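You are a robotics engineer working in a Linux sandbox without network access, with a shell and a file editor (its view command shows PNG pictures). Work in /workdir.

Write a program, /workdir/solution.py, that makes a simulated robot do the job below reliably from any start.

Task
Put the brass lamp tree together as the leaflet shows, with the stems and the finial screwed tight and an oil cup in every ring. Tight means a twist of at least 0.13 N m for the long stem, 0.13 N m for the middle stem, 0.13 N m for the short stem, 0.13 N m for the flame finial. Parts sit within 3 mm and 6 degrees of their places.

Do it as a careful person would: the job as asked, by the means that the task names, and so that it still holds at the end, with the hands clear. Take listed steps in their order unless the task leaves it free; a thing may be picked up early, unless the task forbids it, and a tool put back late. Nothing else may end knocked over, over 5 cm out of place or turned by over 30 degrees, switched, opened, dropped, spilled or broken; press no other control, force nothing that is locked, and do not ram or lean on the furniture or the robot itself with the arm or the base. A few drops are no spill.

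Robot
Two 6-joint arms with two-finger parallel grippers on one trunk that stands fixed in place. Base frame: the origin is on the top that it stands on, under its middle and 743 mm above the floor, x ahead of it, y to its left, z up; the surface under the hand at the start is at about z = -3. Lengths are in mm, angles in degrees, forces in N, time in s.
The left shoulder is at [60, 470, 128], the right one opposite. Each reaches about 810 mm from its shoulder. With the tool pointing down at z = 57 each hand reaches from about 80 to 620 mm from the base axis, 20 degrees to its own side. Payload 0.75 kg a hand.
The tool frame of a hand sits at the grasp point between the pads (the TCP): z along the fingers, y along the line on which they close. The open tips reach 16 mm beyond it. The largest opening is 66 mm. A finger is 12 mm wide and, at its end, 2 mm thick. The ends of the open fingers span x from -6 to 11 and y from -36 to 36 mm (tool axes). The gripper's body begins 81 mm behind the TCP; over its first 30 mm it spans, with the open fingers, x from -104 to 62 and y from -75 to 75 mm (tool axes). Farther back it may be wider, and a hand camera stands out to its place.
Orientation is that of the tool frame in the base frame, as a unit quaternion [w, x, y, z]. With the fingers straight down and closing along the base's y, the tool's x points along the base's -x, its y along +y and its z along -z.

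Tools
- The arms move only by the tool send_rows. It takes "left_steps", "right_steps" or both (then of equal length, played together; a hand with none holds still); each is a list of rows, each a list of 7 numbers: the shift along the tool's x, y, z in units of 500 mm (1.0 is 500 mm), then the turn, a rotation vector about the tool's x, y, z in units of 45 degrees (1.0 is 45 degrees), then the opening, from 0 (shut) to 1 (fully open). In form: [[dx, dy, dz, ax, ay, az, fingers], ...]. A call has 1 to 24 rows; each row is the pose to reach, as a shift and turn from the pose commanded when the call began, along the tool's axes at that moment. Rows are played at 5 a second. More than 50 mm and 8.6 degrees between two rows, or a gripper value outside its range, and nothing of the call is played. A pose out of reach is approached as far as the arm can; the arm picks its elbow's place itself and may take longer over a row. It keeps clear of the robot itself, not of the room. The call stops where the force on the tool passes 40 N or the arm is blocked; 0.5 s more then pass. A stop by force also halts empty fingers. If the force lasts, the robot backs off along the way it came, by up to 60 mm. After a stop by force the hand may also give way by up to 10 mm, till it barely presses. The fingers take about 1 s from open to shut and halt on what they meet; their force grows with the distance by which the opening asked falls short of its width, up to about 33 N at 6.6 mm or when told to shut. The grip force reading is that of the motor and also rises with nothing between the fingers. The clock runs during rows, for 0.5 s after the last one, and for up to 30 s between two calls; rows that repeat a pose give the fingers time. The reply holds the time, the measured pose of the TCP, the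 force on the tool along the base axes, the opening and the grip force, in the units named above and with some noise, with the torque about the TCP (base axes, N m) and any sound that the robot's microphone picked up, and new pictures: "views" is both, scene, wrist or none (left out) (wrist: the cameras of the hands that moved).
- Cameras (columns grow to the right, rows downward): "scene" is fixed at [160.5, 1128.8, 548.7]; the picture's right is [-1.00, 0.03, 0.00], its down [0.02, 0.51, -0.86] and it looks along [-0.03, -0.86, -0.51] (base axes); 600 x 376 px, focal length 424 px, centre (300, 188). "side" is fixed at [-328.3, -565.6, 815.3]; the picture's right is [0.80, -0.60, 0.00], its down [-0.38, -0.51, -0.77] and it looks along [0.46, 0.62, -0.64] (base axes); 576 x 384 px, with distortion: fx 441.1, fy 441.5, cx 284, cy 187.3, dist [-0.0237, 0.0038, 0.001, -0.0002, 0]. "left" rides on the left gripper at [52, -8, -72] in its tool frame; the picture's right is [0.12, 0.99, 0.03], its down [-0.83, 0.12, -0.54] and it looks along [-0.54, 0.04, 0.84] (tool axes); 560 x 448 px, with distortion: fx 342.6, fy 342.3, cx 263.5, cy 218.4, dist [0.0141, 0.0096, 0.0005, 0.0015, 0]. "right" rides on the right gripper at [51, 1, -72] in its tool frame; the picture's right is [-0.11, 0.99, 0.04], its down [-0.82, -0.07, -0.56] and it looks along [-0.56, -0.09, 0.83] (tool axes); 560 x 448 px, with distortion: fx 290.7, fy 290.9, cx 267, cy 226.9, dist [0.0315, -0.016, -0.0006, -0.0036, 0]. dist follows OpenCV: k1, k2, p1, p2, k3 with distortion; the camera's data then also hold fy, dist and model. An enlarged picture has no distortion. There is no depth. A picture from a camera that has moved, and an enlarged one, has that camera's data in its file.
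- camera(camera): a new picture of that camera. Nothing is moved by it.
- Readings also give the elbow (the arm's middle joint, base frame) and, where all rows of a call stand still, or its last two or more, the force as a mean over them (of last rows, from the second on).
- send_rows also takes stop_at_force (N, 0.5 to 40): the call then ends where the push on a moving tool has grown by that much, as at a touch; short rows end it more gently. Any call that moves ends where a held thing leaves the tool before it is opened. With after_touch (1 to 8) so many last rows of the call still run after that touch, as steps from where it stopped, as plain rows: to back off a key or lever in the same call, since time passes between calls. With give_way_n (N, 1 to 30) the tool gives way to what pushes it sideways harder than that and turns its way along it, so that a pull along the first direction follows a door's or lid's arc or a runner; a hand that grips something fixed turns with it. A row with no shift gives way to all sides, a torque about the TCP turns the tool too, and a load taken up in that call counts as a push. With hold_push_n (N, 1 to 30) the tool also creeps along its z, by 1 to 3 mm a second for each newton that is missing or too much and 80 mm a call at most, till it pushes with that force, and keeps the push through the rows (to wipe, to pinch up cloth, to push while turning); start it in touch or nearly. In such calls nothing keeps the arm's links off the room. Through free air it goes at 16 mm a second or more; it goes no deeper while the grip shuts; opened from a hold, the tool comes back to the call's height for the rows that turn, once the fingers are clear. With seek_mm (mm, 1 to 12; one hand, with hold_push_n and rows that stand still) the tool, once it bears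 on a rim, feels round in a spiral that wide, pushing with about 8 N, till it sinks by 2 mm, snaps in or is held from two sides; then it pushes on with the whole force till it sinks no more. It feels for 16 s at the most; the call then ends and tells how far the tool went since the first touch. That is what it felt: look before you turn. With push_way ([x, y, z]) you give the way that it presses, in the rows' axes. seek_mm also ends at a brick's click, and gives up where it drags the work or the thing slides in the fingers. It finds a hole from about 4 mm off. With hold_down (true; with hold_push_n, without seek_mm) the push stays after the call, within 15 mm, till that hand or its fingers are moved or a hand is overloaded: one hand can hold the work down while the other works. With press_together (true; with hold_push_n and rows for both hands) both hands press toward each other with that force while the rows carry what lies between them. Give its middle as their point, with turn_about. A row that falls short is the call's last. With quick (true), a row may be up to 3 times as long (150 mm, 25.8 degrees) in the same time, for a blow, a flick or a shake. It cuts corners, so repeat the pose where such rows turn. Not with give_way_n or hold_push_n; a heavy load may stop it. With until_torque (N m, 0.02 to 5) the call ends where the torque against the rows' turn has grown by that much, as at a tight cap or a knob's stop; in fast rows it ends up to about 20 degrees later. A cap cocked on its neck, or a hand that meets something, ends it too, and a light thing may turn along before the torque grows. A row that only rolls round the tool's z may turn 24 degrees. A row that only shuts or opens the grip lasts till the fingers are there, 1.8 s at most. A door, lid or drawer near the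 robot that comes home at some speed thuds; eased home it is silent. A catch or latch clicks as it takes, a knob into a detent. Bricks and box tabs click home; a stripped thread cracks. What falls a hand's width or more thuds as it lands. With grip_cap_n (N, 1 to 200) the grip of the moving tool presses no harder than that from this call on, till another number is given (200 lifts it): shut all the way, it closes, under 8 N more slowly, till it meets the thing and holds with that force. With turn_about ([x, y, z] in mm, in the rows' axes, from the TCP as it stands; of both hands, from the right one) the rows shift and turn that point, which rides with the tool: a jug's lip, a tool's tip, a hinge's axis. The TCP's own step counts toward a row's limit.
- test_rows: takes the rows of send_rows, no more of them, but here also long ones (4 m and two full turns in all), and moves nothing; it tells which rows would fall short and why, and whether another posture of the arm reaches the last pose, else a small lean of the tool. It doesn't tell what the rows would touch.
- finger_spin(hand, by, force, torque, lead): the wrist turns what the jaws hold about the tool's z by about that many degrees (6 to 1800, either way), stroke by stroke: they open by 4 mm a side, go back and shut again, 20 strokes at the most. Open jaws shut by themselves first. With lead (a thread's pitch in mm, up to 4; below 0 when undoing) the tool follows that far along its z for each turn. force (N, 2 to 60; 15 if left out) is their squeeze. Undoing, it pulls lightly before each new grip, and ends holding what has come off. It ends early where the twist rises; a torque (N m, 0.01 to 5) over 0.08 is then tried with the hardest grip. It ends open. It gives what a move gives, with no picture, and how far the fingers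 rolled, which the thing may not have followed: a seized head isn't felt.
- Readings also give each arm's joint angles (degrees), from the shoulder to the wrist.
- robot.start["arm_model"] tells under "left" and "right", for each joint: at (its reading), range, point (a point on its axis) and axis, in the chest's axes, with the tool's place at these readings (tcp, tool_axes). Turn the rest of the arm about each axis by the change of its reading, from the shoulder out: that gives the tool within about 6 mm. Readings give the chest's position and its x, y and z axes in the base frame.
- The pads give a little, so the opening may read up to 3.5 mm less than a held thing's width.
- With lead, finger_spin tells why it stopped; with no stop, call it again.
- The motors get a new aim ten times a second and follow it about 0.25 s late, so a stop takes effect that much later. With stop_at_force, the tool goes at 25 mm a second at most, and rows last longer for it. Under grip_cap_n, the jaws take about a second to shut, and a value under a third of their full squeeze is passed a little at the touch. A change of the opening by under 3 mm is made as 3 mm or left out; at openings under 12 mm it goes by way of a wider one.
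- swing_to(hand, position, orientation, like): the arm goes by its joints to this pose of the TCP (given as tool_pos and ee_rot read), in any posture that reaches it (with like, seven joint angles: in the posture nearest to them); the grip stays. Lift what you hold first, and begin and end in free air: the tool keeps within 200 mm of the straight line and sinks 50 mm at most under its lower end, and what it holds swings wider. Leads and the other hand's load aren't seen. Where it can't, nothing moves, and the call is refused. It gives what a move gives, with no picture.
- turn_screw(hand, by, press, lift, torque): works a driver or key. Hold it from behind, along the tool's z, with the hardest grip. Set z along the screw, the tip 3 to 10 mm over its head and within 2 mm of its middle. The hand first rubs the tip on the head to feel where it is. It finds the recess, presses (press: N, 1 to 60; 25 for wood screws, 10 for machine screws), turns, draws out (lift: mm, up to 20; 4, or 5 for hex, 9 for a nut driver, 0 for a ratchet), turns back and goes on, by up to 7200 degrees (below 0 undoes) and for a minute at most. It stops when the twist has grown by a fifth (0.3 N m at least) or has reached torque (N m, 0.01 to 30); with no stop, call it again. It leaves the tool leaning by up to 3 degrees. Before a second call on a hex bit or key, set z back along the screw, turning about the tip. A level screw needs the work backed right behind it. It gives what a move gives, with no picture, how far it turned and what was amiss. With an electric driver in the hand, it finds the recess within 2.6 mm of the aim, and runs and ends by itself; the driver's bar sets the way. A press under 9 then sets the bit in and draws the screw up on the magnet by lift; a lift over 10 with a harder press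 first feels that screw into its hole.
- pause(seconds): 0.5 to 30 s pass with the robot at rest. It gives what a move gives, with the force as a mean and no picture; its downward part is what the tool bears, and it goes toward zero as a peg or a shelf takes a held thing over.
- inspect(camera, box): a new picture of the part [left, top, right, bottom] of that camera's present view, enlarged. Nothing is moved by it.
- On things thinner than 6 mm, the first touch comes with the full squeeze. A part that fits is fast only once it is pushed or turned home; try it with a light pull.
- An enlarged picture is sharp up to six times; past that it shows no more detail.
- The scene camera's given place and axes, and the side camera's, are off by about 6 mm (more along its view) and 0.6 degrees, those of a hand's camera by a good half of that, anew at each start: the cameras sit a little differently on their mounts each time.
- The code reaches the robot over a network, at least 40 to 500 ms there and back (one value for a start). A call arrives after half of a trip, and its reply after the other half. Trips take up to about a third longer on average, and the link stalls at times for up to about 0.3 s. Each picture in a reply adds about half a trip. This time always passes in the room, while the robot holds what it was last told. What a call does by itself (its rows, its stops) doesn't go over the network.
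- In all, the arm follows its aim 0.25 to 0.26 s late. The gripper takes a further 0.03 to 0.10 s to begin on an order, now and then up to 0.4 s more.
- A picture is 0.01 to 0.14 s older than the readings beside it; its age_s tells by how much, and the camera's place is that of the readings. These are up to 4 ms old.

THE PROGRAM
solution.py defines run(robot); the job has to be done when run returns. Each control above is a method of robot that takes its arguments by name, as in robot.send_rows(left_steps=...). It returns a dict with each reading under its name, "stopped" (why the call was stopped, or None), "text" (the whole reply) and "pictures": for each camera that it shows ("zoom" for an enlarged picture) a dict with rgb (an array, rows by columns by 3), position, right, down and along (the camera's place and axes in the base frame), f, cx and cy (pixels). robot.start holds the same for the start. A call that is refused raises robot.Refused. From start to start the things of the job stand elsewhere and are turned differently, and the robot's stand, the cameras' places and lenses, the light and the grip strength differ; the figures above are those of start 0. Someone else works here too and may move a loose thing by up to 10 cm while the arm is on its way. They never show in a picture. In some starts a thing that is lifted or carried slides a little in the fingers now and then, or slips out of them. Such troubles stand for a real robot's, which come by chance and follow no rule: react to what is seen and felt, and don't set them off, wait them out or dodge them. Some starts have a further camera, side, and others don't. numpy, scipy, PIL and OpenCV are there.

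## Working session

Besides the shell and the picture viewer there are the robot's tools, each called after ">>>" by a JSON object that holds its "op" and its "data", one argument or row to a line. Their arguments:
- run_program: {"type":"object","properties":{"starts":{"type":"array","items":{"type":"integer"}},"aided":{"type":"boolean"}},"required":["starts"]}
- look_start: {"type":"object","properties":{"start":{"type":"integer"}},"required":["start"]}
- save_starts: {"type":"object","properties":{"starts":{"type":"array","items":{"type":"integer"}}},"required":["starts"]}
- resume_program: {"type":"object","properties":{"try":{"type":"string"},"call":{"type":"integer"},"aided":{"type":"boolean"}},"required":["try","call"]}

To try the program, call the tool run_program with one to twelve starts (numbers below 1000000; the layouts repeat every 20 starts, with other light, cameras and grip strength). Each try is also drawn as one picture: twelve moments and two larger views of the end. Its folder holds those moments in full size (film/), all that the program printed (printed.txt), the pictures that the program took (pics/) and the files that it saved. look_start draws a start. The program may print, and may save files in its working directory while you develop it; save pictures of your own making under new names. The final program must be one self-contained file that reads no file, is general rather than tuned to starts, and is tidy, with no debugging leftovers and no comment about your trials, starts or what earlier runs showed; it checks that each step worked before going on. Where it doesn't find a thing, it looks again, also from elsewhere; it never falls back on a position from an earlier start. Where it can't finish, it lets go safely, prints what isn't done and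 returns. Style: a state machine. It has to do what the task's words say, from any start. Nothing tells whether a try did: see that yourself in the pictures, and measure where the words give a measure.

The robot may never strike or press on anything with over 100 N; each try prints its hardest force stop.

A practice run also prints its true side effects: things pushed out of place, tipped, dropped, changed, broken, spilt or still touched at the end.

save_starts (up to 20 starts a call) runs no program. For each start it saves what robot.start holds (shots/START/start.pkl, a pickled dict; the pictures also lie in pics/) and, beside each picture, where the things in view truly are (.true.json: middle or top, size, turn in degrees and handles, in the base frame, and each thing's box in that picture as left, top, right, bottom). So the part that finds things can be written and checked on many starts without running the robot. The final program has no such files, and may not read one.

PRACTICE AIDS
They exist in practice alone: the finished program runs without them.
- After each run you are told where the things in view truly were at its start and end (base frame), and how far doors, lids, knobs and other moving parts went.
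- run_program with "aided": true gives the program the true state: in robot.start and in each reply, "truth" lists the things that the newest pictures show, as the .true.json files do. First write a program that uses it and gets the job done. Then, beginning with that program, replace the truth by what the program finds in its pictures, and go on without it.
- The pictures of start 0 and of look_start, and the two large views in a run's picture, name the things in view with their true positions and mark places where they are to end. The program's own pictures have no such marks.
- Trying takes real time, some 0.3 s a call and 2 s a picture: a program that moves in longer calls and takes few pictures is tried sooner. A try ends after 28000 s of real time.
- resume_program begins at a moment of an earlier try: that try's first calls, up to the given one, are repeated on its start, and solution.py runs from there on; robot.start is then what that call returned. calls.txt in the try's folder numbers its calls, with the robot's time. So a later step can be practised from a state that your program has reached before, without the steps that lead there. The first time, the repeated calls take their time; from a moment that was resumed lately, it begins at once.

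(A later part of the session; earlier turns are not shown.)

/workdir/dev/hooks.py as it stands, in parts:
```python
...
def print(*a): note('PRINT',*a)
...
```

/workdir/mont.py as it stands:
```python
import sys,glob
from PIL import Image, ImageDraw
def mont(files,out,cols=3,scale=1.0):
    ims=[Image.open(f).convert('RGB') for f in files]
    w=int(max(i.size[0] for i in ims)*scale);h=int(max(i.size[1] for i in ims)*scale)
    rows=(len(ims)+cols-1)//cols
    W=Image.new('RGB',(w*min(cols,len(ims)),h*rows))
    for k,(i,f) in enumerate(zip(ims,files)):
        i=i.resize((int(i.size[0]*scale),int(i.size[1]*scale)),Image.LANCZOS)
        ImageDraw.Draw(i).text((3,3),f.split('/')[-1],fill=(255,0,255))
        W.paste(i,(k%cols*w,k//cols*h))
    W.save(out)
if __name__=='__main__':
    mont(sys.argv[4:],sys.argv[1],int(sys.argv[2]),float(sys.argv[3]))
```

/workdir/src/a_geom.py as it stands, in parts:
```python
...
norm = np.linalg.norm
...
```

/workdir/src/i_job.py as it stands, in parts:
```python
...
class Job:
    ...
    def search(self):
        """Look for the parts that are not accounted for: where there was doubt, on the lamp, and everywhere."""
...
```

```bash
cd /workdir && cat lg.sh; ./lg.sh 038_start177 1205 1245 "xxxx" 230 | head -60
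```

```text
#!/bin/sh
# usage: lg.sh RUN from to [exclude-regex]
grep -vE "stops so far: [0-9]+, the hardest at [0-9]+ N$|${4:-XXXX}" /workdir/runs/$1/dev.txt | awk -F'[][ ]' -v a=$2 -v b=$3 '$2>=a && $2<=b' | sed 's/  */ /g' | cut -c1-${5:-170}
[1205 t1950] move l 4 [232.2 124.3 265.2] err [-1. -0.1 -1.4] dq [-0.23 -0.24 0.59 0.19 -0.52 0.55] F [-3.6, 9.7, -6.5] w 37.40
[1206 t1952] STATE check
[1207 t1952] match left short stem 0.91 at [232.7 123.9 175.3] off [-0.2 0.1 0.5 0.2 0.1 -0. ]
[1207 t1952] CHECKPOINT ON 16 short stem
[1207 t1952] STATE inspect
[1208 t1955] move l 1 [231.9 115.3 383.9] err [1.4 0.6 1.2] dq [ 0.24 0.46 -0.99 -0.09 0.69 0.11] F [-6.5, 10.9, -12.9] w 65.90
[1210 t1955] match left short stem 0.88 at [232.7 123.9 175.3] off [-0.6 0.2 0.1 -0. 0.4 0. ]
[1211 t1955] match left large cup 0.95 at [232.8 198.4 115.3] off [ 1.6 1.1 -4.9 -0.2 0.2 0. ]
[1212 t1955] match left large cup 0.98 at [231.6 49.9 114.6] off [-0.3 -1. -4.9 -2.1 -2. 0. ]
[1213 t1955] match left large cup 0.75 at [158. 124.7 114.7] off [-0.1 1.7 -5.2 -0.5 0.5 0. ]
[1214 t1955] match left large cup 0.96 at [306.5 123.6 115.6] off [ 1. -0.9 -4.5 -0.1 -0.1 0. ]
[1215 t1955] match left small cup 0.93 at [200. 157.8 169.8] off [-1. -0.5 -0.7 -0.2 0.5 0. ]
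[1216 t1955] match left small cup 0.96 at [264.4 90.4 169.5] off [ 0.2 0.5 0.4 -0.2 0.3 0. ]
[1217 t1955] match left small cup 0.88 at [198.5 91.9 170.7] off [-0. -1.3 -1.5 -1. 0.8 0. ]
[1218 t1955] match left small cup 0.97 at [265.9 156.3 170.1] off [-1. 0.4 -0.1 0.1 0.3 -0. ]
[1218 t1955] HEADINGS 88.54 44.73 8 cups 
[1218 t1955] STATE search
[1219 t1966] move l 1 [230. 517. 290.] err [ 0.5 -1.6 0.4] dq [-0.54 -0. -0.07 -0. 0.03 -0.6 ] F [4.8, -0.9, 4.2] w 65.90
[1219 t1966] PICK right crown dish 0 [ 99.8 -321.7 3.7] cost 41.69 leans 20 20 to [140. -40. -8.] 
[1220 t1970] move r 1 [ 92. -298.8 55.8] err [-2.1 0.3 1.5] dq [ 0.2 -0.3 -0.14 0.49 0.31 -0.34] F [1.4, 0.7, 4.0] w 65.70
[1221 t1970] match right crown dish 0.93 at [ 99.8 -321.7 -8. ] off [ 0.3 -0.1 0.3 0.7 -0.7 0. ]
[1222 t1973] move r 3 [ 95.9 -310. 24.1] err [ 0.3 -0.6 0.3] dq [ 0.09 0.09 -0.06 -0.17 0.3 0.24] F [-0.4, 1.3, 4.6] w 27.70
[1223 t1973] match right crown dish 0.96 at [ 99.9 -321.8 -7.9] off [ 0. 0.1 0.1 -0.2 -0.4 0. ]
[1224 t1975] move r 2 [ 97.7 -315.2 9. ] err [-0.4 0.9 1.6] dq [ 0.12 -0.33 -0.16 0.08 0.31 0.03] F [-4.6, -1.0, 14.9] w 26.70
[1225 t1977] move r 1 [ 97.7 -315.2 9. ] err [-0.3 0.9 1.4] dq [ 0.09 -0.29 -0.15 0.07 0.25 0.02] F [-3.8, 3.7, 20.3] w 26.70
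[1226 t1978] move r 1 [ 97.7 -315.2 9. ] err [-0.2 0.9 1.3] dq [ 0.06 -0.26 -0.15 0.06 0.23 -0. ] F [-3.6, 0.5, 30.6] w 26.50
[1227 t1980] move r 1 [ 97.7 -315.2 9. ] err [-0.2 0.9 1.2] dq [ 0.06 -0.24 -0.14 0.05 0.2 0. ] F [-6.9, -3.4, 36.0] w 26.50
[1228 t1981] TEXT send_rows stopped in row 1 (right hand): the force on the tool passed its limit at 49 N (the readings are from after the stop); the commanded pose is now the measured one
[1228 t1981] PRINT Trouble: the right arm was stopped: stopped in row 1 (right hand): the force on the tool passed its limit at 49 N (the readings are from after the stop); the commanded pose is now the measured one
[1228 t1981] STATE recover
[1230 t1989] move r 4 [ 91.9 -298.3 57.4] err [-0.1 1.9 0.5] dq [ 0.26 -0.12 -0.11 -0.19 -0.26 -0.03] F [1.3, -0.9, -4.8] w 35.10
[1231 t1991] STATE search
[1231 t1991] PICK right crown dish 0 [ 99.9 -321.8 3.7] cost 39.47 leans 20 20 to [140. -40. -7.9] 
[1232 t1997] move r 1 [ 115.9 -303.7 55.9] err [-0.4 -0.3 0.5] dq [ 0.04 -0.07 -0.01 0.02 0.18 -0.05] F [-3.9, -6.4, -0.3] w 65.90
[1233 t1997] match right crown dish 0.89 at [ 99.9 -321.8 -7.9] off [ 0. 0.7 0.1 0.6 -1. 0. ]
[1234 t2000] move r 3 [ 108.2 -311.9 23.9] err [-0.3 -0.6 0.1] dq [-0.43 0.1 -0.01 0.37 0.26 -0.49] F [1.8, 0.7, 3.2] w 27.90
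[1235 t2000] match right crown dish 0.88 at [ 100. -321.6 -8. ] off [ 0.2 0.4 0. -0.4 -0.5 0. ]
[1236 t2002] move r 2 [ 104.6 -316. 8.9] err [0. 1.9 1.8] dq [ 0.4 -0.17 -0.42 -0.17 0.45 0.64] F [2.0, -0.4, 13.2] w 26.90
[1237 t2004] move r 1 [ 104.6 -316. 8.9] err [0.1 1.9 1.6] dq [ 0.05 -0.41 -0.15 0.17 0.07 0.02] F [-0.6, 3.1, 23.0] w 26.70
[1238 t2006] move r 1 [ 104.6 -316. 8.9] err [0.3 1.8 1.7] dq [-0.21 -0.3 -0.23 0.36 0.21 -0.25] F [-1.9, 1.0, 23.4] w 26.70
[1239 t2007] move r 1 [ 104.6 -316. 8.9] err [0.2 1.9 1.5] dq [ 0.01 -0.4 -0.14 0.18 0.03 0.12] F [2.6, 4.3, 30.9] w 26.70
[1240 t2009] move r 1 [ 105.1 -315.5 10.7] err [-0.1 1.4 -0.3] dq [-0.02 0.01 -0.01 0.28 -0.33 -0.17] F [-1.2, 1.9, 27.9] w 26.70
[1241 t2010] move r 1 [ 105.1 -315.5 10.7] err [-0.1 1.3 -0.3] dq [-0.01 -0.02 0.02 0.26 -0.34 -0.15] F [-3.8, 0.7, 21.3] w 26.50
[1242 t2012] move r 1 [ 105.1 -315.5 10.7] err [ 0.8 -1. 0.1] dq [-0.09 -0.02 0.02 -0.3 0.12 0.02] F [-2.0, 3.8, 15.5] w 26.70
[1243 t2014] move r 1 [ 105.1 -315.5 10.7] err [ 0.7 -1. -0.1] dq [ 0.17 0.12 -0.06 -0.53 0.19 0.46] F [0.0, 1.3, 23.1] w 26.70
[1245 t2018] move r 3 [ 105.6 -316.6 55.5] err [-2.5 -6.4 -6.7] dq [ 0.24 1.26 0.98 -0.25 -0.46 0.05] F [0.2, -0.1, -6.8] w 19.10
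```

```bash
cd /workdir && cat src/e_arm.py
```

```text
# --------------------------------------------------------------------------------------
# Moving an arm whose joints sag and stick
# --------------------------------------------------------------------------------------

OPEN = 66.0
WRIST, SHOULDER_AND_WRIST = [3, 4], [1, 3, 4]
SAG = np.array([0, 0.6, 0.54, 5.7, 2.3, 0])             # degrees for each unit of load
FRICTION = np.array([0.27, 0.12, 0.1, 0.04, 0.04, 0.3])  # degrees that a moving joint trails
LOAD_FRICTION = np.array([0, 0.32, 0.28, 0, 0, 0])
EASY = LIMITS + [[3, 3, 26, 3, 115, 6], [-3, -3, -6, -3, -3, -6]]    # the joint ranges that are used


class Trouble(Exception):
    """A step did not go as it should."""


Load = collections.namedtuple("Load", "part frame")


class Arm(Linkage):
    """q is where the joints are, aim is where the present command is meant to hold them."""

    def __init__(self, robot, side):
        super().__init__(side, robot.start)
        self.robot = robot
        self.way = np.zeros(6)
        self.opening = OPEN
        self.load = None
        self.take(robot.start)
        self.goal = self.q
        self.shunned = []   # postures that have led to trouble

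    def take(self, reply):
        self.q = self.aim = self.read_joints(reply)
        self.width = reply[self.side + "_grip_width"]
        self.twist = -self.read_tool(reply)[:3, 2] @ reply[self.side + "_wrist_torque"]

    def here(self):
        return self.tool(self.q)

    def solve(self, tool, slack=0.0):
        """Joint angles that truly put the tool there, or None where it is out of easy reach."""
        for angles in self.postures(tool)[:1]:
            q = self.unbent(angles)
            if np.all(q > EASY[0] - slack) and np.all(q < EASY[1] + slack):
                return q
        return None

    def reach(self, tool):
        """The same, but at the edge of its reach the arm may lean the tool a little."""
        for lean, side in itertools.product((0, 1, 2, 4, 7, 11, 16), range(0, 360, 45)):
            q = self.solve(nudged(tool, np.append(np.zeros(3), lean * direction(side))), slack=2.5)
            if q is not None:
                return q
        raise Trouble(f"the {self.side} arm cannot reach that far")

    def command(self, q):
        """The pose to ask for so that the joints come to rest at q."""
        loads = self.loads(q)
        return self.links(q - SAG * loads + (FRICTION + LOAD_FRICTION * np.abs(loads)) * self.way)[6]

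    def send(self, poses):
        """Play tool poses that are given relative to the present command."""
        rows = [[*(p[:3, 3] / 500), *(rotvec(p) / 45), self.opening / OPEN] for p in poses]
        reply = self.robot.send_rows(**{self.side + "_steps": np.array(rows).tolist()})
        self.take(reply)
        if reply["stopped"]:
            raise Trouble(f"the {self.side} arm was stopped: {reply['stopped']}")

    def follow(self, path, pace=36.0, pressing=False):
        """Go through these joint angles at so many mm a row."""
        poses, last, self.goal = [self.command(self.aim)], self.aim, path[-1]
        for q in path:
            self.way = np.sign(np.round(q - last, 2))
            poses += [self.command(p) for p in np.linspace(last, q, 2 + int(np.abs(q - last).max() / 2))]
            last = q
        steps = [inverse(a) @ b for a, b in zip(poses, poses[1:])]
        run = np.cumsum([0] + [max(norm(s[:3, 3]) / pace, norm(rotvec(s)) / 8, 1e-6) for s in steps])
        base, stages = poses[0], np.linspace(0, run[-1], 2 + int(run[-1] / 20))
        for begin, end in zip(stages, stages[1:]):
            rows = np.arange(int(end - begin) + 3)
            speeds = np.minimum(np.minimum(rows, rows[::-1]) + 1, 3)
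            marks = np.interp(begin + (end - begin) * np.cumsum(speeds) / speeds.sum(), run, range(len(run)))
            stops = [poses[k] @ pose(share * steps[k][:3, 3], rot(share * rotvec(steps[k])))
                     for k, share in ((int(m), m % 1) for m in marks * (1 - 1e-9))]
            self.send([inverse(base) @ stop for stop in stops + stops[-1:]])
            base = stops[-1]
        if pressing:
            self.aim = last
        elif norm((self.tool(last) - self.here())[:3, 3]) > 30:
            raise Trouble(f"the {self.side} arm did not get where it was sent")

    def line(self, goal, pace=20.0, pressing=False):
        """Take the tool straight to this pose."""
        start = self.tool(self.aim)
        change = np.concatenate([goal[:3, 3] - start[:3, 3], rotvec(goal[:3, :3] @ start[:3, :3].T)])
        count = 1 + int(norm(change) / 15)
        path = [self.solve(nudged(start, change * k / count)) for k in range(1, count)]
        self.follow([q for q in path if q is not None] + [self.reach(goal)], pace, pressing)

    def nudge(self, point, shift, joints):
        """The change of these joints alone that shifts a point of the tool; the others stay stuck."""
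        frames = self.links(self.bent(self.aim))
        origins, axes = self.pivots(frames)
        slopes = np.radians(np.cross(axes, apply(frames[6], point) - origins))
        change = np.zeros(6)
        change[joints] = np.linalg.lstsq(slopes[joints].T, shift, rcond=None)[0]
        change[5] = -change @ axes @ axes[5]
        return change

    def settle(self, goal, point, across=0.5, along=1.5):
        """Creep until this point of the tool is where the goal has it. The wrist does the fine part."""
        for attempt in range(7):
            here = self.here()
            error = apply(goal, point) - apply(here, point)
            if attempt and norm(error) > 9:
                raise Trouble(f"something is in the way of the {self.side} hand")
            if attempt < 3 and (abs(error @ here[:3, 2]) > along or norm(error) > 5):
                self.line(goal, 6)
            elif norm(error @ here[:3, :2]) > across:
                self.follow([self.q + self.nudge(point, error, WRIST)])
            else:
                break

    def press(self, point, depth):
        """Lower a point of the tool slowly, against whatever it meets."""
        self.follow([self.aim + self.nudge(point, -depth * UP, SHOULDER_AND_WRIST)], 2, pressing=True)

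    def roll(self, turn, step):
        """Roll the wrist by this angle, by at most the step in each row."""
        aim, calls = self.aim, 1 + int(abs(turn) / 170)
        angles = np.linspace(0, turn / calls, 2 + int(abs(turn) / calls / step))[1:]
        for _ in range(calls):
            self.send([pose(rotation=rz(angle)) for angle in angles])
        self.aim = np.append(aim[:5], self.q[5])

    def grip(self, opening):
        aim, self.opening = self.aim, min(opening, OPEN)
        self.send([np.eye(4)] * 3)
        self.aim = aim

    def balls(self, q, opening, load_balls):
        """Balls that fill the arm from the elbow on, with what it carries."""
        frames = self.links(q + self.errors[:6])
        hand = np.vstack([hand_balls(opening, self.mount[:3, 3]), load_balls])
        hand[:, :3] = apply(frames[6], hand[:, :3])
        forearm = np.linspace(frames[2, :3, 3], frames[3, :3, 3], 7, endpoint=False)
        return np.vstack([hand, np.column_stack([forearm, np.full(7, 46)])])

    def picture(self, box=None):
        """A view from the hand's camera, enlarged to the box if one is given, the fingers masked."""
        if box is None:
            view = self.lens = View(self.robot.camera(camera=self.side)["pictures"][self.side], self.balance)
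            if self.mount_quality < 0.9 and self.width > 60 and not self.load:
                self.check_mount(view)
        else:
            reply = self.robot.inspect(camera=self.side, box=[int(v) for v in box])
            view = View(reply["pictures"]["zoom"], self.balance)
        view.q = self.nearest(view.given @ inverse(self.given_mount), self.q)
        view.hidden = view.paint(placed(inverse(self.eye()), fingers(self.width)), int(view.focal[0] / 150))
        return view

    def camera(self, view):
        return self.tool(view.q) @ self.eye()
```

```bash
cd /workdir && cat src/g_plan.py
```

```text
# --------------------------------------------------------------------------------------
# Choosing poses and ways for one arm
# --------------------------------------------------------------------------------------

DOWN = np.diag([-1.0, 1.0, -1.0])
BACK_OFF = pose([0, 0, -50])
NO_LOAD = np.zeros((0, 4))
SIDE_LEANS = np.array([0, -16, 16, -28, 28])    # of the tool, about the axis of a part that lies on its side

STOP_COST, TOO_COSTLY = 20, 200

Choice = collections.namedtuple("Choice", "cost frame")
NO_CHOICE = Choice(np.inf, None)
# The grasp is the tool's pose in the part's frame; a final move ends on the lamp.
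Move = collections.namedtuple("Move", "cost arm thing grip grasp target final", defaults=[None] * 6)
NO_MOVE = Move(TOO_COSTLY)


def cheapest(choices):
    return min(choices, key=lambda choice: choice.cost, default=NO_CHOICE)


def landing(target, grasp):
    """A part that is to lie on its side is rolled so that the tool comes from above."""
    return target @ pose(rotation=rz(-heading(grasp[:3, 2]))) if 15 < slant(target) < 165 else target


class Planner:
    def __init__(self, world, arm, obstacles=None):
        self.world, self.arm = world, arm
        self.obstacles = world.obstacles(arm) if obstacles is None else obstacles
        self.load_balls = world.load_balls(arm.load)

    def gap(self, q):
        return clearance(self.arm.balls(q, self.arm.opening, self.load_balls), self.obstacles)

    def route(self, goal):
        """Joint angles to pass through on a clear way from where the arm is to the goal."""
        arm = self.arm
        nodes = [arm.q, goal]
        for q, aside, rise in itertools.product((arm.q, goal), [0 * UP, *circle(60, count=8)], (0, 45, 110, 190)):
            nodes.append(arm.solve(shifted(arm.tool(q), aside + rise * UP)))
        for waist, radius, height in itertools.product((arm.q[0], goal[0], (arm.q[0] + goal[0]) / 2),
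                                                       (190, 300, 410), (130, 220, 320)):
            via = arm.solve(pose(arm.shoulder * [1, 1, 0] + direction(waist) * radius + height * UP, rz(waist) @ DOWN))
            if via is not None:
                nodes += [np.append(via[:5], q[5]) for q in (arm.q, goal)]
        nodes = np.array([node for node in nodes if node is not None])
        gaps = np.array([self.gap(node) for node in nodes])
        reach = np.array([8, 7, 6, 3.5, 3.5, 2])
        costs = norm((nodes[:, None] - nodes) * reach, axis=2) + 40
        wanted = np.append(np.minimum(gaps[:2] - 2, 20), np.full(len(nodes) - 2, 20))
        costs += 100 * np.add.outer(*[np.maximum(wanted - gaps, 0)] * 2)
        checked = set()
        while True:
            before = dijkstra(costs, indices=1, return_predecessors=True)[1]
            way = [0]
            while way[-1] != 1:
                way.append(before[way[-1]])
            fresh = set(zip(way, way[1:])) - checked
            if not fresh:
                return nodes[way[1:]]
            for a, b in fresh:
                length = norm((nodes[a] - nodes[b]) * reach)
                short = max(min(20, wanted[a] + 0.2 * length * share, wanted[b] + 0.2 * length * (1 - share))
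                            - self.gap(nodes[a] + share * (nodes[b] - nodes[a]))
                            for share in np.linspace(0, 1, 3 + int(length / 20))[1:-1])
                costs[a, b] = costs[b, a] = costs[a, b] + 150 * max(short, 0)
            checked |= fresh

    def strain(self, q):
        """How awkward a posture is: near the end of a joint's range, a long way off, or trouble before."""
        ends = np.maximum([60 - q[2], 30 - q[4], q[4] - 118, abs(q[5]) - 160], 0) @ [0.5, 0.7, 0.7, 0.7]
        troubles = sum(np.abs(q - shunned).max() < 12 for shunned in self.arm.shunned)
        return ends + 0.02 * np.abs(q - self.arm.q).sum() + 15 * troubles

    def viewpoint(self, point, distance, side, steepness):
        """A tool pose from which the camera sees the point beyond the fingertips, from about this side."""
        eye = self.arm.eye()
        sight = eye[:3, :3] @ unit([0, -0.32, 1])
        wanted, choices = rz(side) @ ry(90 - steepness) @ UP, []
        for yaw, lean in itertools.product(range(0, 360, 30), range(-40, 51, 15)):
            turn = rz(yaw) @ ry(lean) @ turn_onto(DOWN @ sight, -UP) @ DOWN
            tool = pose(point - turn @ (sight * distance + eye[:3, 3]), turn)
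            q = self.arm.solve(tool)
            gap = 0 if q is None else self.gap(q)
            if gap > 15:
                choices.append(Choice(angle_between(-turn @ sight, wanted) + self.strain(q) - gap / 2, tool))
        return cheapest(choices)

    def past_load(self, tool, points):
        """The pose beside this one from which the camera sees most of the points past the part in the hand."""
        arm, view, back = self.arm, copy.copy(self.arm.lens), inverse(self.arm.eye())
        view.hidden = view.paint(placed(back, fingers(arm.width) + self.world.pieces_of([arm.load])), 3)
        choices = [Choice(0, tool)]
        for distance, side in itertools.product((0, 15, 30, 45), range(0, 360, 45)):
            beside = shifted(tool, distance * direction(heading(tool[:3, 1]) + side))
            q = arm.solve(beside)
            if q is not None and self.gap(q) > 8:
                seen = view.shows(view.project(apply(back @ inverse(beside), points)), 12)
                choices.append(Choice(distance / 150 - seen.mean(), beside))
        return cheapest(choices).frame

    def station(self, tool, opening):
        """The cost of gripping or letting go in this pose, with room to back off and to lift."""
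        postures = []
        for each in (shifted(tool, 45 * UP), tool @ BACK_OFF, tool):
            postures.append(self.arm.solve(each))
            if postures[-1] is None:
                return np.inf
        gap = min(clearance(self.arm.balls(q, opening, NO_LOAD)[2:], self.obstacles) for q in postures)
        outwards = tool[:3, 3] - [*self.world.site, tool[2, 3]]
        over_ring = 30 < norm(outwards) < 110 and tool[2, 3] > 100     # from outside, the camera sees the cross
        return (max(self.strain(q) for q in postures) + 0.3 * max(0, 8 - gap) ** 2
                + 0.1 * over_ring * angle_between(outwards, tool[:3, 0]))

    def grasps(self, thing, grip):
        """Tool poses that take the thing, in groups that leave it lying alike in the hand."""
        frame = self.world.frame_of(thing)
        middle = apply(frame, grip.height * self.world.scale * UP)
        groups = [(thing.tilt, range(45, 405, 90 if thing.part.rings else 20))]
        if thing.tilt % 180:
            groups = [(-thing.tilt, SIDE_LEANS), (thing.tilt, 180 + SIDE_LEANS)]
        leans = sorted(range(-grip.lean, grip.lean + 1, 5 if thing.tilt else 10), key=abs)
        for lean, (tilt, spins) in itertools.product(leans, groups):
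            tools = []
            for spin in spins:
                turn = frame[:3, :3] @ rz(spin) @ ry(tilt + lean) @ DOWN
                lowest = self.world.table + 1.5 + np.abs(turn[2]) @ [5, grip.width / 2 + 8, 4.8]
                tool = pose([*middle[:2], max(middle[2], lowest)], turn) @ pose(-grip.pad)
                tools.append(Choice(60 * abs(turn[2, 1]), tool))
            yield tools

    def move(self, thing, grip, targets, limit=TOO_COSTLY):
        """The cheapest way to take the thing to one of the targets, which are choices of its frame."""
        best, back = NO_MOVE._replace(cost=limit), inverse(self.world.frame_of(thing))
        tipping = abs(slant(back) - slant(targets[0].frame))
        for tools in self.grasps(thing, grip):
            grasp = back @ tools[0].frame
            lean = 180 - min(slant(tools[0].frame), slant(landing(targets[0].frame, grasp) @ grasp))
            extra = 0.3 * abs(lean - tipping / 2)
            if lean > 65 or extra + targets[0].cost + 8 > best.cost:
                continue
            take = cheapest(Choice(extra + cost + self.station(tool, grip.width + 16), back @ tool)
                            for cost, tool in tools)
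            for target in targets:
                if take.cost + target.cost + 4 < best.cost:
                    frame = landing(target.frame, take.frame)
                    cost = take.cost + target.cost + self.station(frame @ take.frame, grip.width + 16)
                    best = cheapest([best, Move(cost, self.arm, thing, grip, take.frame, frame)])
        return best


def free_spots(world, thing, arms, count):
    """Places on the bare table with room round them that these arms reach, the best first."""
    bare = cv2.dilate(world.heights, np.ones((3, 3))) == 0
    spots, inland = GROUND[bare], CELL * cv2.distanceTransform(world.table_top(), cv2.DIST_L2, 3)[bare]
    taken = world.obstacles(None, thing)
    taken = np.vstack([taken[(taken[:, 4] > world.table) & (taken[:, 3] < 100)], world.future_lamp()])
    room = (norm(spots[:, None] - taken[:, :2], axis=2) - taken[:, 2]).min(axis=1)
    costs = norm(spots - thing.place[:2], axis=1) / 20 - np.minimum(room, thing.part.radius + 60)
    costs -= np.minimum(inland, 200) / 10
    for arm in arms:
        costs += 0.4 * np.maximum(np.abs(norm(spots - arm.shoulder[:2], axis=1) - 400) - 110, 0)
    costs[room < 30] = np.inf
    for _ in range(count):
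        if costs.min() < np.inf:
            yield spots[costs.argmin()]
            costs[norm(spots - spots[costs.argmin()], axis=1) < 45] = np.inf


def in_the_way(world, foot, site):
    """The things that the foot would push if it slid to the site."""
    track = np.array([(*xy, FOOT.radius * world.scale, -50, 50) for xy in np.linspace(foot.place[:2], site, 5)])
    return [thing for thing in world.things if thing is not foot and norm(thing.place[:2] - site) < 250
            and clearance(world.load_balls(Load(thing.part, world.frame_of(thing))), track[1:]) < 12]


def best_site(world, foot):
    """The place near the foot where an arm can screw on the finial with the least to be cleared away."""
    arm = world.nearest_arm(foot.place)
    top = world.table + world.scale * sum(part.seat for part in KIT if part not in CUPS) + 25
    inwards, sites = heading(arm.shoulder[:2] - foot.place[:2]), []
    for turn in range(-40, 41, 10):
        for distance in range(0, 200, 10):
            site = foot.place[:2] + distance * direction(inwards + turn)[:2]
            if arm.solve(pose([*site, top], DOWN)) is not None:
                site = site + min(distance, 10) * direction(inwards + turn)[:2]
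                sites.append((distance + 40 * len(in_the_way(world, foot, site)), *site))
                break
    return np.array(min(sites)[1:])


class Errand:
    """Finds how to get a thing to a target: at once, or by way of stops on the table."""

    def __init__(self, world, thing):
        self.world, self.thing = world, thing
        self.obstacles = world.obstacles(None, thing)
        self.planners = [Planner(world, arm, self.obstacles) for arm in world.arms]
        self.nearest, self.builder = world.nearest_arm(thing.place), world.nearest_arm(world.site)

    def move(self, thing, targets, grip=None):
        best = NO_MOVE
        for planner in sorted(self.planners, key=lambda each: norm(each.arm.shoulder[:2] - thing.place[:2])):
            if targets:
                best = cheapest([best, planner.move(thing, grip or GRIPS[thing.part], targets, best.cost)])
        return best

    def stops(self, stand_ins, onward):
        """Frames to put the thing down in, each with the cost of going on from there."""
        world, choices = self.world, []
        beside = self.obstacles[self.obstacles[:, 4] > world.table]
        for stand_in in stand_ins:
            frame = world.frame_of(stand_in)
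            if clearance(world.load_balls(Load(stand_in.part, frame)), beside) > 8:
                cost = STOP_COST + onward(stand_in)
                step = 360 if stand_in.tilt % 180 else 90 if stand_in.part.rings else 20
                choices += [Choice(cost, each) for each in spun(frame, step)]
        return sorted(choices, key=lambda choice: choice.cost)

    def uprights(self):
        part = self.thing.part
        return [Thing(part, 0, [*spot, yaw])
                for spot in free_spots(self.world, self.thing, [self.nearest, self.builder], 12)
                for yaw in range(0, 90, 15 if part.rings else 90)]

    def turned_round(self, tilt):
        return [Thing(self.thing.part, tilt, [*spot, heading(self.nearest.shoulder[:2] - spot) + yaw])
                for spot in free_spots(self.world, self.thing, [self.nearest], 4) for yaw in (-50, 0, 50)]

    def towards(self, seats):
        """The first move on the way to one of these places on the lamp."""
        thing, grip = self.thing, SCREWED.get(self.thing.part)
        targets = [Choice(0, seat) for seat in seats]
        if thing.tilt > 120:    # a cup that is laid on its side tips towards its foot
            sides = self.stops(self.turned_round(95), lambda it: 0)
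            away = self.stops(self.turned_round(180), lambda it: self.move(it, sides).cost)
            return cheapest([self.move(thing, sides), self.move(thing, away)])
        best = NO_MOVE if grip and thing.tilt else self.move(thing, targets, grip)._replace(final=True)
        if best.cost > STOP_COST + 20:
            stands = self.stops(self.uprights(), lambda it: self.move(it, targets, grip).cost)
            best = cheapest([best, self.move(thing, stands)])
            if stands and best.cost > stands[0].cost + STOP_COST + 20:
                tilt = thing_at(thing.part, self.world.frame_of(thing)).tilt
                lies = self.turned_round(tilt if tilt < 100 else thing.part.tilts[0])
                lies = self.stops(lies, lambda it: self.move(it, stands).cost)
                best = cheapest([best, self.move(thing, lies)])
                if grip and best.cost > 5 * STOP_COST:      # its belly is out of reach: take it by its base
                    best = cheapest([best, self.move(thing, lies, Grip(5, 2 * thing.part.points[0, 0], 40))])
        return best

    def cost_later(self, thing):
        """What it will cost to shift the thing when the lamp has grown and its turn has come."""
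        world = self.world
        obstacles, here = np.vstack([self.obstacles, world.future_lamp(thing.part)]), Choice(0, world.frame_of(thing))
        return min(Planner(world, arm, obstacles).move(thing, GRIPS[thing.part], [here]).cost for arm in world.arms)

    def aside(self):
        """A move that gets the thing out of the lamp's way."""
        stands = self.stops(self.uprights(), self.cost_later)
        lies = self.stops(self.turned_round(self.thing.tilt), lambda it: STOP_COST + self.cost_later(it))
        return cheapest([self.move(self.thing, stands), self.move(self.thing, lies)])

    def before_it_is_shut_in(self):
        """That move, if the growing lamp would make the thing hard to take where it is."""
        later = self.cost_later(self.thing)
        move = self.aside() if later > STOP_COST + 25 else NO_MOVE
        return move if move.cost < later else NO_MOVE

    def resting_place(self, arm):
        """A frame on the table in which this arm can put down what it holds."""
        part, grasp = self.thing.part, inverse(arm.load.frame)
        planner, choices = self.planners[self.world.arms.index(arm)], []
        for spot, tilt, yaw in itertools.product(free_spots(self.world, self.thing, [arm], 6), part.tilts,
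                                                 range(0, 360, 20)):
            frame = landing(self.world.frame_of(Thing(part, tilt, [*spot, yaw])), grasp)
            cost = planner.station(frame @ grasp, arm.width + 16) - slant(frame @ grasp) + 0.3 * tilt
            choices.append(Choice(cost, frame))
        return cheapest(choices).frame
```

```bash
cd /workdir && cat > dev/forces.py <<'EOF'
import sys,glob,re,collections,numpy as np
rows=[]
for run in sys.argv[1:]:
  for d in sorted(glob.glob(f'/workdir/runs/{run}_start*')):
    phase=part=None; lean=''; peak=collections.OrderedDict(); k=0; scale=''
    for l in open(d+'/dev.txt'):
        m=re.search(r'SITE.*scale (\S+)',l)
        if m: scale=m[1]
        m=re.search(r'PICK \w+ ([a-z ]+) [\d.]+ .*leans (\d+) (\d+)',l)
        if m: part=m[1]; lean=m[2]; phase='clasp'; k+=1
        elif 'in hand' in l and phase=='clasp': phase='carry'
        elif 'STATE' in l: phase=l.split('STATE')[1].strip(); k+=1
        m=re.search(r'^\[(\d+) .* move .*F \[(.*?)\]',l)
        if m:
            F=np.array(eval(m[2])); key=(k,part,phase,lean)
            if np.linalg.norm(F)>peak.get(key,(0,))[0]: peak[key]=(np.linalg.norm(F),m[1],F)
    rows+=[(d[-12:],scale,*key[1:],*v) for key,v in peak.items()]
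by=collections.defaultdict(list)
for r in rows: by[r[2],r[3]].append(r[5])
for k,v in sorted(by.items(),key=lambda e:-max(e[1]))[:16]: print(k,len(v),np.round(np.percentile(v,[50,90,100])))
for r in sorted(rows,key=lambda r:-r[5])[:25]: print(*r[:5],round(r[5]),r[6],r[7])
EOF
python3 dev/forces.py 036 038
```

```text
('crown dish', 'clasp') 36 [10. 21. 37.]
('finial', 'carry') 52 [15. 30. 36.]
('short stem', 'carry') 56 [13. 27. 34.]
('middle stem', 'carry') 55 [12. 29. 33.]
('long stem', 'carry') 54 [15. 25. 31.]
('large cross', 'carry') 25 [15. 24. 28.]
('large cross', 'clasp') 32 [10. 12. 28.]
('small cup', 'clasp') 125 [ 9. 15. 25.]
('foot', 'clasp') 8 [21. 23. 24.]
('small cup', 'carry') 100 [15. 19. 23.]
('small cross', 'clasp') 31 [12. 17. 23.]
('crown dish', 'carry') 31 [15. 19. 23.]
('large cup', 'carry') 106 [13. 18. 23.]
('large cup', 'clasp') 120 [ 8. 16. 22.]
('finial', 'recover') 5 [15. 20. 22.]
('drip dish', 'carry') 28 [12. 16. 22.]
038_start177 88.13 crown dish clasp 20 37 1227 [-6.9 -3.4 36. ]
038_start169 98.86 finial carry 0 36 1270 [-12.2 -12.2 -31.3]
038_start167 98.05 finial carry 0 34 1174 [ -5.7  13.  -31.1]
036_start142 98.15 short stem carry 0 34 1106 [ -6.1 -17.  -28.7]
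036_start156 99.94 middle stem carry 0 33 655 [ -6.9  11.3 -29.7]
038_start163 87.78 middle stem carry 0 32 606 [-10.1 -16.8 -25.9]
038_start167 98.05 short stem carry 0 32 905 [ -8.6  11.5 -28.3]
036_start147 97.97 finial carry 0 32 1169 [ -6.1  10.5 -29.2]
038_start166 102.11 middle stem carry 0 32 695 [ -4.7 -10.7 -29.3]
038_start177 88.13 crown dish clasp 20 31 1239 [ 2.6  4.3 30.9]
038_start161 95.43 long stem carry 0 31 264 [ -4.4 -17.1 -25.2]
036_start142 98.15 middle stem carry 0 30 679 [ -5.4 -13.6 -26.7]
038_start169 98.86 short stem carry 0 30 1011 [ -8.2  -8.6 -27.8]
036_start142 98.15 finial carry 0 30 1359 [ -5.8 -21.2 -20.7]
036_start156 99.94 finial carry 0 30 1254 [ -9.3  17.8 -22.4]
038_start161 95.43 finial carry 0 30 1249 [ -6.3 -22.  -19.5]
036_start148 94.61 finial carry 0 29 1305 [ -5.   19.4 -21.5]
038_start168 94.62 short stem carry 0 29 970 [ -6.2  17.3 -22.7]
036_start149 98.82 middle stem carry 0 29 666 [ -6.   -8.9 -27. ]
038_start169 98.86 middle stem carry 0 29 655 [ -7.7  -7.6 -26.9]
036_start156 99.94 long stem carry 0 29 245 [ -5.   11.8 -25.7]
036_start158 90.12 short stem carry 0 28 1016 [ -7.7   9.8 -25.5]
038_start168 94.62 finial carry 0 28 1228 [ -7.4  18.4 -20.3]
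038_start165 99.27 finial carry 0 28 1272 [-10.6  16.3 -20.4]
038_start161 95.43 short stem carry 0 28 988 [ -4.4 -19.9 -19.4]
```

```bash
cd /workdir && ./lg.sh 038_start165 905 932 "xxxx" 190 | head -40; echo; ./lg.sh 038_start165 484 520 " move " 190 | head -40
```

```text
[905 t1662] move r 1 [291.4 60.3 243.7] err [-0.1 0.4 0.3] dq [ 0. 0. 0. 0.12 -0.09 -0.07] F [1.9, 3.3, 0.7] w 33.80
[906 t1664] move r 1 [291.4 60.3 243.7] err [-1. -1.3 -1.2] dq [ 0. 0.01 -0.01 -0.06 0.61 -0.03] F [-0.7, -2.1, -2.3] w 33.80
[907 t1666] move r 1 [291.5 60.4 243.7] err [ 1. -0.3 -0.2] dq [-0.03 0.01 0.01 -0.24 -0.09 -0.02] F [2.4, 4.0, -0.2] w 33.80
[908 t1668] move r 1 [291.5 60.4 243.6] err [0.4 0.3 0.8] dq [-0. -0.1 0.13 0.01 -0.35 0.07] F [3.6, 6.3, 0.7] w 33.80
[909 t1669] move r 1 [291.4 60.1 243.9] err [0. 0.1 0.1] dq [-0.01 -0. 0.01 0.06 -0.04 0.08] F [-0.2, -0.7, -1.1] w 33.80
[910 t1673] move r 1 [291.8 61. 228.3] err [0.7 0.3 2. ] dq [-0.06 -0.07 -0.14 0.08 -0.12 -0.43] F [-4.2, -7.5, -0.7] w 33.80
[910 t1673] PRESS small cup rise 11.1 [-0.1 -0.5 12. ] -> [ 0.8 -0.2 -1.8] F [-4.2, -7.5, -0.7]
[912 t1678] move r 4 [290.1 29.7 269. ] err [-0.8 1.1 0.1] dq [ 0.09 0.12 -0.18 0.1 0.03 -0.63] F [5.7, 9.0, 1.3] w 49.90
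[913 t1679] STATE check
[914 t1679] match right small cup 0.74 at [291.9 65.3 201. ] off [ 0.5 0.7 0.6 -0.8 -0.2 0. ]
[914 t1679] CHECKPOINT ON 14 small cup
[914 t1679] TRUTH 
[914 t1679] PICK right small cup 0 [-38.3 -75.2 -4.5] cost 41.10 leans 10 10 to [120. 20. 0.5] 
[915 t1690] move r 3 [-51.5 -80.1 79.8] err [-0.6 -0.2 1.9] dq [-0.02 -0.04 -0.37 0.3 0.56 0.09] F [3.1, -9.7, -0.7] w 65.80
[916 t1690] match right small cup 0.91 at [-38.3 -75.2 0.5] off [-1.9 -0.1 -1.3 -0.6 3.9 0. ]
[917 t1693] TEXT send_rows right hand out of reach, approached as far as the arm can: row 6 (row 6: the arm would meet the robot's body; short by 4.0 mm and 0.0 degrees)
[917 t1693] move r 3 [-46.4 -77.8 45.7] err [-4.3 2. 13. ] dq [ 0.55 -0.77 -1.64 0.07 2.27 -0.09] F [-2.1, 2.1, 4.3] w 51.70
[918 t1694] TEXT send_rows right hand out of reach, approached as far as the arm can: row 2 (row 2: the arm would meet the robot's body; short by 4.0 mm and 0.0 degrees)
[918 t1694] move r 1 [-46.4 -77.8 45.7] err [-4. 1.1 11.8] dq [ 0.56 -0.79 -1.34 0.03 2.01 0.03] F [-2.0, 1.9, 3.2] w 51.70
[918 t1694] PRINT Trouble: something is in the way of the right hand
[918 t1694] STATE recover
[920 t1698] move r 4 [-58.4 -79.8 106.8] err [ 1.3 0.4 -1.3] dq [-0.26 0.09 0.12 0.14 -0.2 -0.68] F [1.6, 0.4, -5.9] w 65.80
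[921 t1700] STATE search
[921 t1700] PICK right small cup 0 [-38.7 -75.1 -4.5] cost 39.51 leans 20 20 to [120. -40. 0.5] 
[922 t1707] move r 1 [-50.6 -96.1 76.5] err [0.7 1.6 1. ] dq [-0.27 0.05 -0.29 0.23 0.04 -0.2 ] F [-3.1, 8.2, -1.8] w 65.80
[923 t1707] match right small cup 0.88 at [-38.7 -75.1 0.5] off [ 0.5 -0.2 -0.6 -0.7 -0.4 0. ]
[924 t1710] move r 3 [-44.5 -85.9 44.2] err [-2. -0.7 -0.2] dq [ 0.57 0.01 0.17 -0.85 -0.04 1.37] F [-1.2, 1.3, 4.3] w 51.70
[925 t1712] move r 1 [-44.7 -86.1 44.5] err [-1.6 -1.2 -1. ] dq [-0.05 0.06 -0.07 1.09 0.04 -1.09] F [-1.3, 0.8, -1.8] w 51.70
[926 t1714] move r 1 [-44.6 -86. 44.3] err [1.4 0.1 0.2] dq [ 0.02 -0.03 0.09 -0.63 0.09 0.41] F [1.2, -0.3, -1.4] w 51.70
[927 t1715] move r 1 [-44.7 -86. 44.2] err [-0.5 0.8 0.1] dq [ 0.04 0.02 -0.02 -0.14 -0.21 -0.01] F [-1.1, -0.8, -1.7] w 51.70
[928 t1715] match right small cup 0.91 at [-38.4 -75. 0.5] off [-1. -0.4 -0.5 -1.5 2.3 0. ]
[929 t1718] move r 2 [-41.8 -81.1 29.2] err [0.4 0.5 0.2] dq [-0.08 0.05 -0.11 0.03 0.07 -0.27] F [1.9, -6.4, 2.6] w 51.70
[931 t1723] TEXT send_rows stopped in row 7 (right hand): the held thing left the tool; the commanded pose is now the measured one
[931 t1723] PRINT Trouble: the right arm was stopped: stopped in row 7 (right hand): the held thing left the tool; the commanded pose is now the measured one
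[931 t1723] STATE recover

[484 t827] match left large cup 0.96 at [407. 222.7 43.2] off [-0.6 0.6 0.2 -0. 0.2 0. ]
[484 t827] in hand [ 4.7 0. 10.5] axis [ -0.4 -0.3 -57.3] w 42.10
[486 t831] match left large cup 0.95 at [200. 101.6 176. ] off [ 0. -0.1 0.1 -0. 0.2 -0. ]
[486 t831] in hand [ 4.7 0. 10.5] axis [ -0.5 -0.2 -57.3] w 42.10
[487 t831] match left large cross 0.90 at [268.9 111.4 131.5] off [-0.5 -0. 1. -0.1 0.4 0.4]
[495 t849] PRESS large cup rise 11.2 [-0. 0.5 11.6] -> [-0.4 0.6 -4.7] F [-2.5, 5.4, -1.5]
[498 t855] STATE check
[499 t855] match left large cup 0.91 at [185.9 125.5 135.5] off [-0. 0.3 -8. -1.7 -5.4 0. ]
[501 t860] match left large cup 0.85 at [185.9 125.5 135.5] off [ 0. 0.7 -8.2 -1.4 -5.9 0. ]
[504 t870] match left large cup 0.73 at [185.9 125.5 135.5] off [-0.8 0.1 -8.6 -1.2 -6. 0. ]
[504 t870] PRINT Trouble: the large cup is not seated
[504 t870] STATE recover
[504 t870] STATE inspect
[507 t874] match left large cross 0.83 at [268.5 111.4 131.5] off [ 1.1 0.3 2.7 -1.7 -6.9 0. ]
[507 t874] HEADINGS 80.36 0 cups 
[507 t874] STATE search
[507 t874] PICK left large cup 0 [379.3 657.1 59.6] cost 8.33 leans 0 0 to [352.2 97.6 134.7] FINAL
[509 t882] match left large cup 0.97 at [379.3 657.1 -0.8] off [-1.2 -0.9 -1. 0.1 0.2 -0. ]
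[511 t885] match left large cup 0.96 at [378.9 656.7 -0.6] off [-0.2 -0.2 -0.8 -0.1 0. 0. ]
[515 t892] match left large cup 0.97 at [377.8 657.1 43.1] off [ 0.8 -0.4 0.2 -0.1 -0.4 0. ]
[515 t892] in hand [3.9 0.1 9.7] axis [ 0.2 -0.3 -57.3] w 43.90
[517 t898] match left large cup 0.90 at [330.4 114.2 176.4] off [ 0.4 0.3 -0.2 0. 0.3 0. ]
[517 t898] in hand [ 3.9 0.1 10. ] axis [ 0.8 -0.3 -57.3] w 43.90
[518 t898] match left large cross 0.78 at [269.6 111.7 131.5] off [ 1.1 -0.6 2.9 -1.3 -6.5 0.1]
```

```bash
cd /workdir && ./lg.sh 038_start165 520 640 " move |match|in hand|STATE" 150 | head -14; echo; ./lg.sh 038_start166 520 545 " move " 150 | head -24; echo;  ./lg.sh 038_start166 597 642 " move " 150 | head -40
```

```text
[521 t907] PRESS large cup rise 11.2 [-0. -0.3 11.4] -> [ 0.6 -0.9 -1.1] F [-1.8, 2.4, 2.6]
[525 t913] CHECKPOINT ON 6 large cup
[525 t913] PICK left large cup 0 [185.9 125.8 162.2] cost 13.99 leans 6 0 to [186.7 125.8 134.7] FINAL
[542 t948] PRESS large cup rise 11.2 [ 0. -0.3 11.1] -> [-1. -0.8 -2.7] F [-0.4, 2.9, 3.0]
[546 t954] CHECKPOINT ON 7 large cup
[547 t959] PICK right large cup 0 [ 308.4 -235.6 78.6] cost 17.66 leans 20 20 to [253.4 29.3 134.7] FINAL
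[568 t999] PRESS large cup rise 11.2 [-0.3 0.4 11.4] -> [ 1.3 0.4 -3. ] F [-2.6, -6.9, 1.1]
[572 t1005] CHECKPOINT ON 8 large cup
[572 t1005] PICK right large cup 0 [ 104.8 -301.5 38.7] cost 33.45 leans 0 0 to [140. 40. -0.5] 
[592 t1051] PICK left large cup 0 [140.7 41. 99.6] cost 8.06 leans 0 0 to [284.4 193.2 134.7] FINAL
[611 t1090] PRESS large cup rise 11.2 [ 0.1 0. 10.1] -> [ 0.4 -0.2 -2.7] F [-3.1, 3.5, 1.3]
[615 t1096] CHECKPOINT ON 9 large cup
[615 t1096] PICK left middle stem 94.70 [ 93.3 106.4 244.5] cost 60.68 leans 0 0 to [ 20. 140. 17.6] 
[633 t1147] PICK left middle stem 94.70 [ 17.1 143.7 32.2] cost 31.59 leans 50 45 to [ 20. 140. -0.3] 

[521 t803] PRESS large cup rise 11.3 [ 0.1 0.2 12.3] -> [ 0.4 0.6 -4.6] F [-0.2, -1.5, 2.6]
[524 t808] STATE check
[525 t808] match right large cup 0.96 at [ 212.7 -181.9 136.4] off [ 1.1 1.4 -0.2 0. 0.5 -0. ]
[525 t808] CHECKPOINT ON 6 large cup
[526 t813] PICK left large cup 0 [459.4 204.8 20.6] cost 17.16 leans 20 20 to [274.4 -21.2 136.8] FINAL
[528 t817] match left large cup 0.00 at [459.4 204.8 -2.9] off [ 8. 9.4 4.3 -0. -0. 0. ]
[528 t817] PRINT Trouble: the large cup is not where it was
[528 t817] STATE recover
[528 t817] STATE search
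[531 t822] identify finial 0 [553.1 163. 70.9] 0.17 0.46
[532 t822] hunt large cup 0.47 near [554.9 59.5 9.1] at [575.7 92.1 -6.2] slant 65
[533 t822] identify small cup 57.91 [551.2 253.6 188.5] 0.45 0.52
[534 t822] hunt large cup 1.00 near [535.9 251.3 9.1] at [556.1 257.6 -2.1] slant 27
[534 t822] PICK left large cup 27.36 [ 556.1 257.6 -150. ] cost 12.53 leans 0 27 to [274.4 -21.2 136.8] FINAL
[536 t832] match left large cup 0.49 at [556.1 257.6 -2.1] off [-5.7 -2.2 0.6 -2. 7.9 1.1]
[536 t832] PRINT Trouble: the large cup is not where it was
[536 t832] STATE recover
[536 t832] STATE search
[540 t835] hunt large cup 0.47 near [607.5 65.8 9.1] at [666.1 52.3 -6.1] slant 89
[541 t835] identify large cup 0 [548.3 251.7 -18.5] 0.99 1.00
[541 t835] PICK left large cup 0 [371.1 478. 78.6] cost 14.91 leans 20 20 to [274.4 -21.2 136.8] FINAL
[543 t843] match left large cup 0.76 at [371.1 478. -2.9] off [-0.6 -0.1 -0.5 0.2 0.5 -0. ]
[545 t846] match left large cup 0.77 at [371. 478.1 -2.9] off [-0.1 -0.3 -0.2 0. 0.4 -0. ]

[599 t940] match right large cup 0.39 at [ 183.6 -500.8 39.7] off [ 6.2 0.2 11. -0.9 1. 0. ]
[599 t940] in hand [ 2.6 -0. 10.8] axis [ 51.2 -1.4 -25.7] w 42.90
[599 t940] SLID large cup [-12. 0. -10.4 -1.3 -38.9 -0.6]
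[602 t950] match right large cup 0.94 at [ 314.2 -173.7 181. ] off [ 0.8 0.5 -0.7 1.6 4. 0. ]
[602 t950] in hand [ 3.1 -0. 12.8] axis [ 53. -0.8 -21.8] w 42.90
[602 t950] SLID large cup [-0.2 -0.3 0.7 0.2 -4.2 0.6]
[603 t950] match right large cross 0.95 at [242.7 -97.9 133.4] off [-0.2 -3.1 2.7 -0.2 1.4 0.8]
[607 t959] PRESS large cup rise 11.3 [ 1.2 -0.6 11.1] -> [ 1.9 -0.4 -1.9] F [-0.9, -0.7, 3.1]
[608 t961] TEXT send_rows heard: thud
[610 t964] STATE check
[611 t964] match right large cup 0.21 at [ 322.9 -131.5 138.2] off [ 3.2 -11.2 7.1 -2.3 5.4 0. ]
[614 t972] match right large cup 0.00 at [ 322.9 -131.5 138.2] off [-5.3 6.4 -0.8 -0.6 0.1 0. ]
[616 t976] match right large cup 0.17 at [ 322.9 -131.5 138.2] off [ -9.2 -13.1 -3.6 -0. 1.3 0. ]
[616 t976] PRINT Trouble: the large cup is not seated
[616 t976] STATE recover
[616 t976] STATE inspect
[619 t980] match right large cross 0.35 at [ 242.7 -100.4 133.4] off [ 0.7 0.1 -0.4 0.3 -1. -0.6]
[620 t980] match right foot 0.89 at [ 241.9 -100.2 0.1] off [ 1.7 -0.1 -3.2 -0.3 -0.9 0. ]
[621 t980] match right large cup 0.89 at [ 190. -167.5 136.4] off [-2. -1. -1.1 0.4 0.2 -0. ]
[622 t980] match right large cup 0.92 at [298.6 -34.1 138.7] off [-2.1 1.2 -2.9 -0. 0.9 0. ]
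[623 t980] match right large cup 0.88 at [177.6 -46.5 138.5] off [-2.6 1.1 -3.4 0.2 0.2 -0. ]
[623 t980] HEADINGS 51.12 3 cups 
[623 t980] STATE search
[627 t990] hunt large cup 0.86 near [ 274.8 -187.7 9.1] at [ 281.7 -185.8 -11.3] slant 10
[627 t990] PICK right large cup 0 [ 281.7 -185.8 143.8] cost 33.65 leans 41 50 to [ 311.3 -154.8 136.8] FINAL
[630 t1001] match right large cup 0.86 at [ 281.7 -185.8 -11.3] off [-2.8 6.8 7.4 6.4 8.3 0. ]
[634 t1006] match right large cup 0.85 at [ 281.7 -185.8 -11.3] off [-2.5 5.8 8.6 7.1 9. 0.1]
[640 t1016] match right large cup 0.87 at [ 277.2 -178.9 42.4] off [ 2.7 -3.8 2.4 -1. -0.9 0. ]
[640 t1016] in hand [4.9 0.1 5.7] axis [-45.3 0.4 -35.1] w 43.60
[640 t1016] SLID large cup [ 1. 0.1 -5.3 0.1 1.4 -0.1]
[642 t1019] match right large cup 0.87 at [ 346.8 -180.9 175. ] off [-0.4 -0. -0.2 -0.2 0.3 -0. ]
[642 t1019] in hand [4.8 0.2 5.7] axis [-45.3 0.2 -35.1] w 43.60
```

```bash
cd /workdir && ./lg.sh 038_start166 597 611 "match|hand|SLID" 170; R=runs/038_start166; python3 mont.py /tmp/a.jpg 3 0.6 $R/m0602.jpg $R/m0603.jpg $R/m0611.jpg $R/m0614.jpg $R/m0533.jpg $R/i0533.jpg $R/m0534.jpg $R/m0536.jpg $R/m0627.jpg 2>&1 | tail -1; ls $R/*053[34]*
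```

```text
[598 t940] move r 4 [ 193.2 -504.7 71.7] err [-2.7 1.3 -2.4] dq [ 0.07 -0.01 0.65 0.1 -0.36 -0.06] F [-2.8, 0.1, -5.3] w 42.90
[601 t950] move r 3 [ 301.2 -170.6 201.7] err [ 2.6 -0.6 2.2] dq [-0.43 -0.32 -0.04 -0.21 -0.39 -0.51] F [-0.2, 1.7, 3.8] w 42.90
[604 t952] move r 3 [ 310.3 -128.3 197.6] err [-2.1 -1.2 -3. ] dq [0.23 0.14 0.34 0.29 0.23 0.22] F [-1.0, -11.0, -1.0] w 42.90
[605 t954] move r 2 [ 310.3 -128.3 172. ] err [-1.2 2.2 1.8] dq [ 0.24 0.11 -0.55 0.12 0.29 -0.2 ] F [0.1, 2.1, 4.7] w 42.90
[606 t956] move r 1 [ 310.3 -128.3 172. ] err [ 1.1 -0.7 -0.2] dq [-0.17 -0.17 0.32 -0.24 -0.37 0.04] F [1.3, 11.3, -2.5] w 42.90
[607 t959] move r 1 [ 311.5 -128.4 156.9] err [ 0.5 -0.1 1.6] dq [ 0.02 -0.1 0.13 -0.48 0.11 0.21] F [-0.9, -0.7, 3.1] w 42.90
[607 t959] PRESS large cup rise 11.3 [ 1.2 -0.6 11.1] -> [ 1.9 -0.4 -1.9] F [-0.9, -0.7, 3.1]
[608 t961] TEXT send_rows heard: thud
[609 t963] move r 4 [ 267.1 -116.7 177.1] err [1.2 1. 1.8] dq [-0.12 0.16 -0.46 -0.22 0.25 -0.35] F [1.7, -1.4, -5.8] w 59.10
[610 t964] STATE check
FileNotFoundError: [Errno 2] No such file or directory: 'runs/038_start166/m0533.jpg'
runs/038_start166/i0533.jpg
runs/038_start166/m0534.jpg
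```

```bash
cd /workdir && R=runs/038_start166; python3 mont.py /tmp/a.jpg 4 0.5 $R/m0602.jpg $R/m0603.jpg $R/m0611.jpg $R/m0614.jpg $R/i0533.jpg $R/m0534.jpg $R/m0536.jpg $R/m0627.jpg 2>&1 | tail -1
```

```text
(no output)
```

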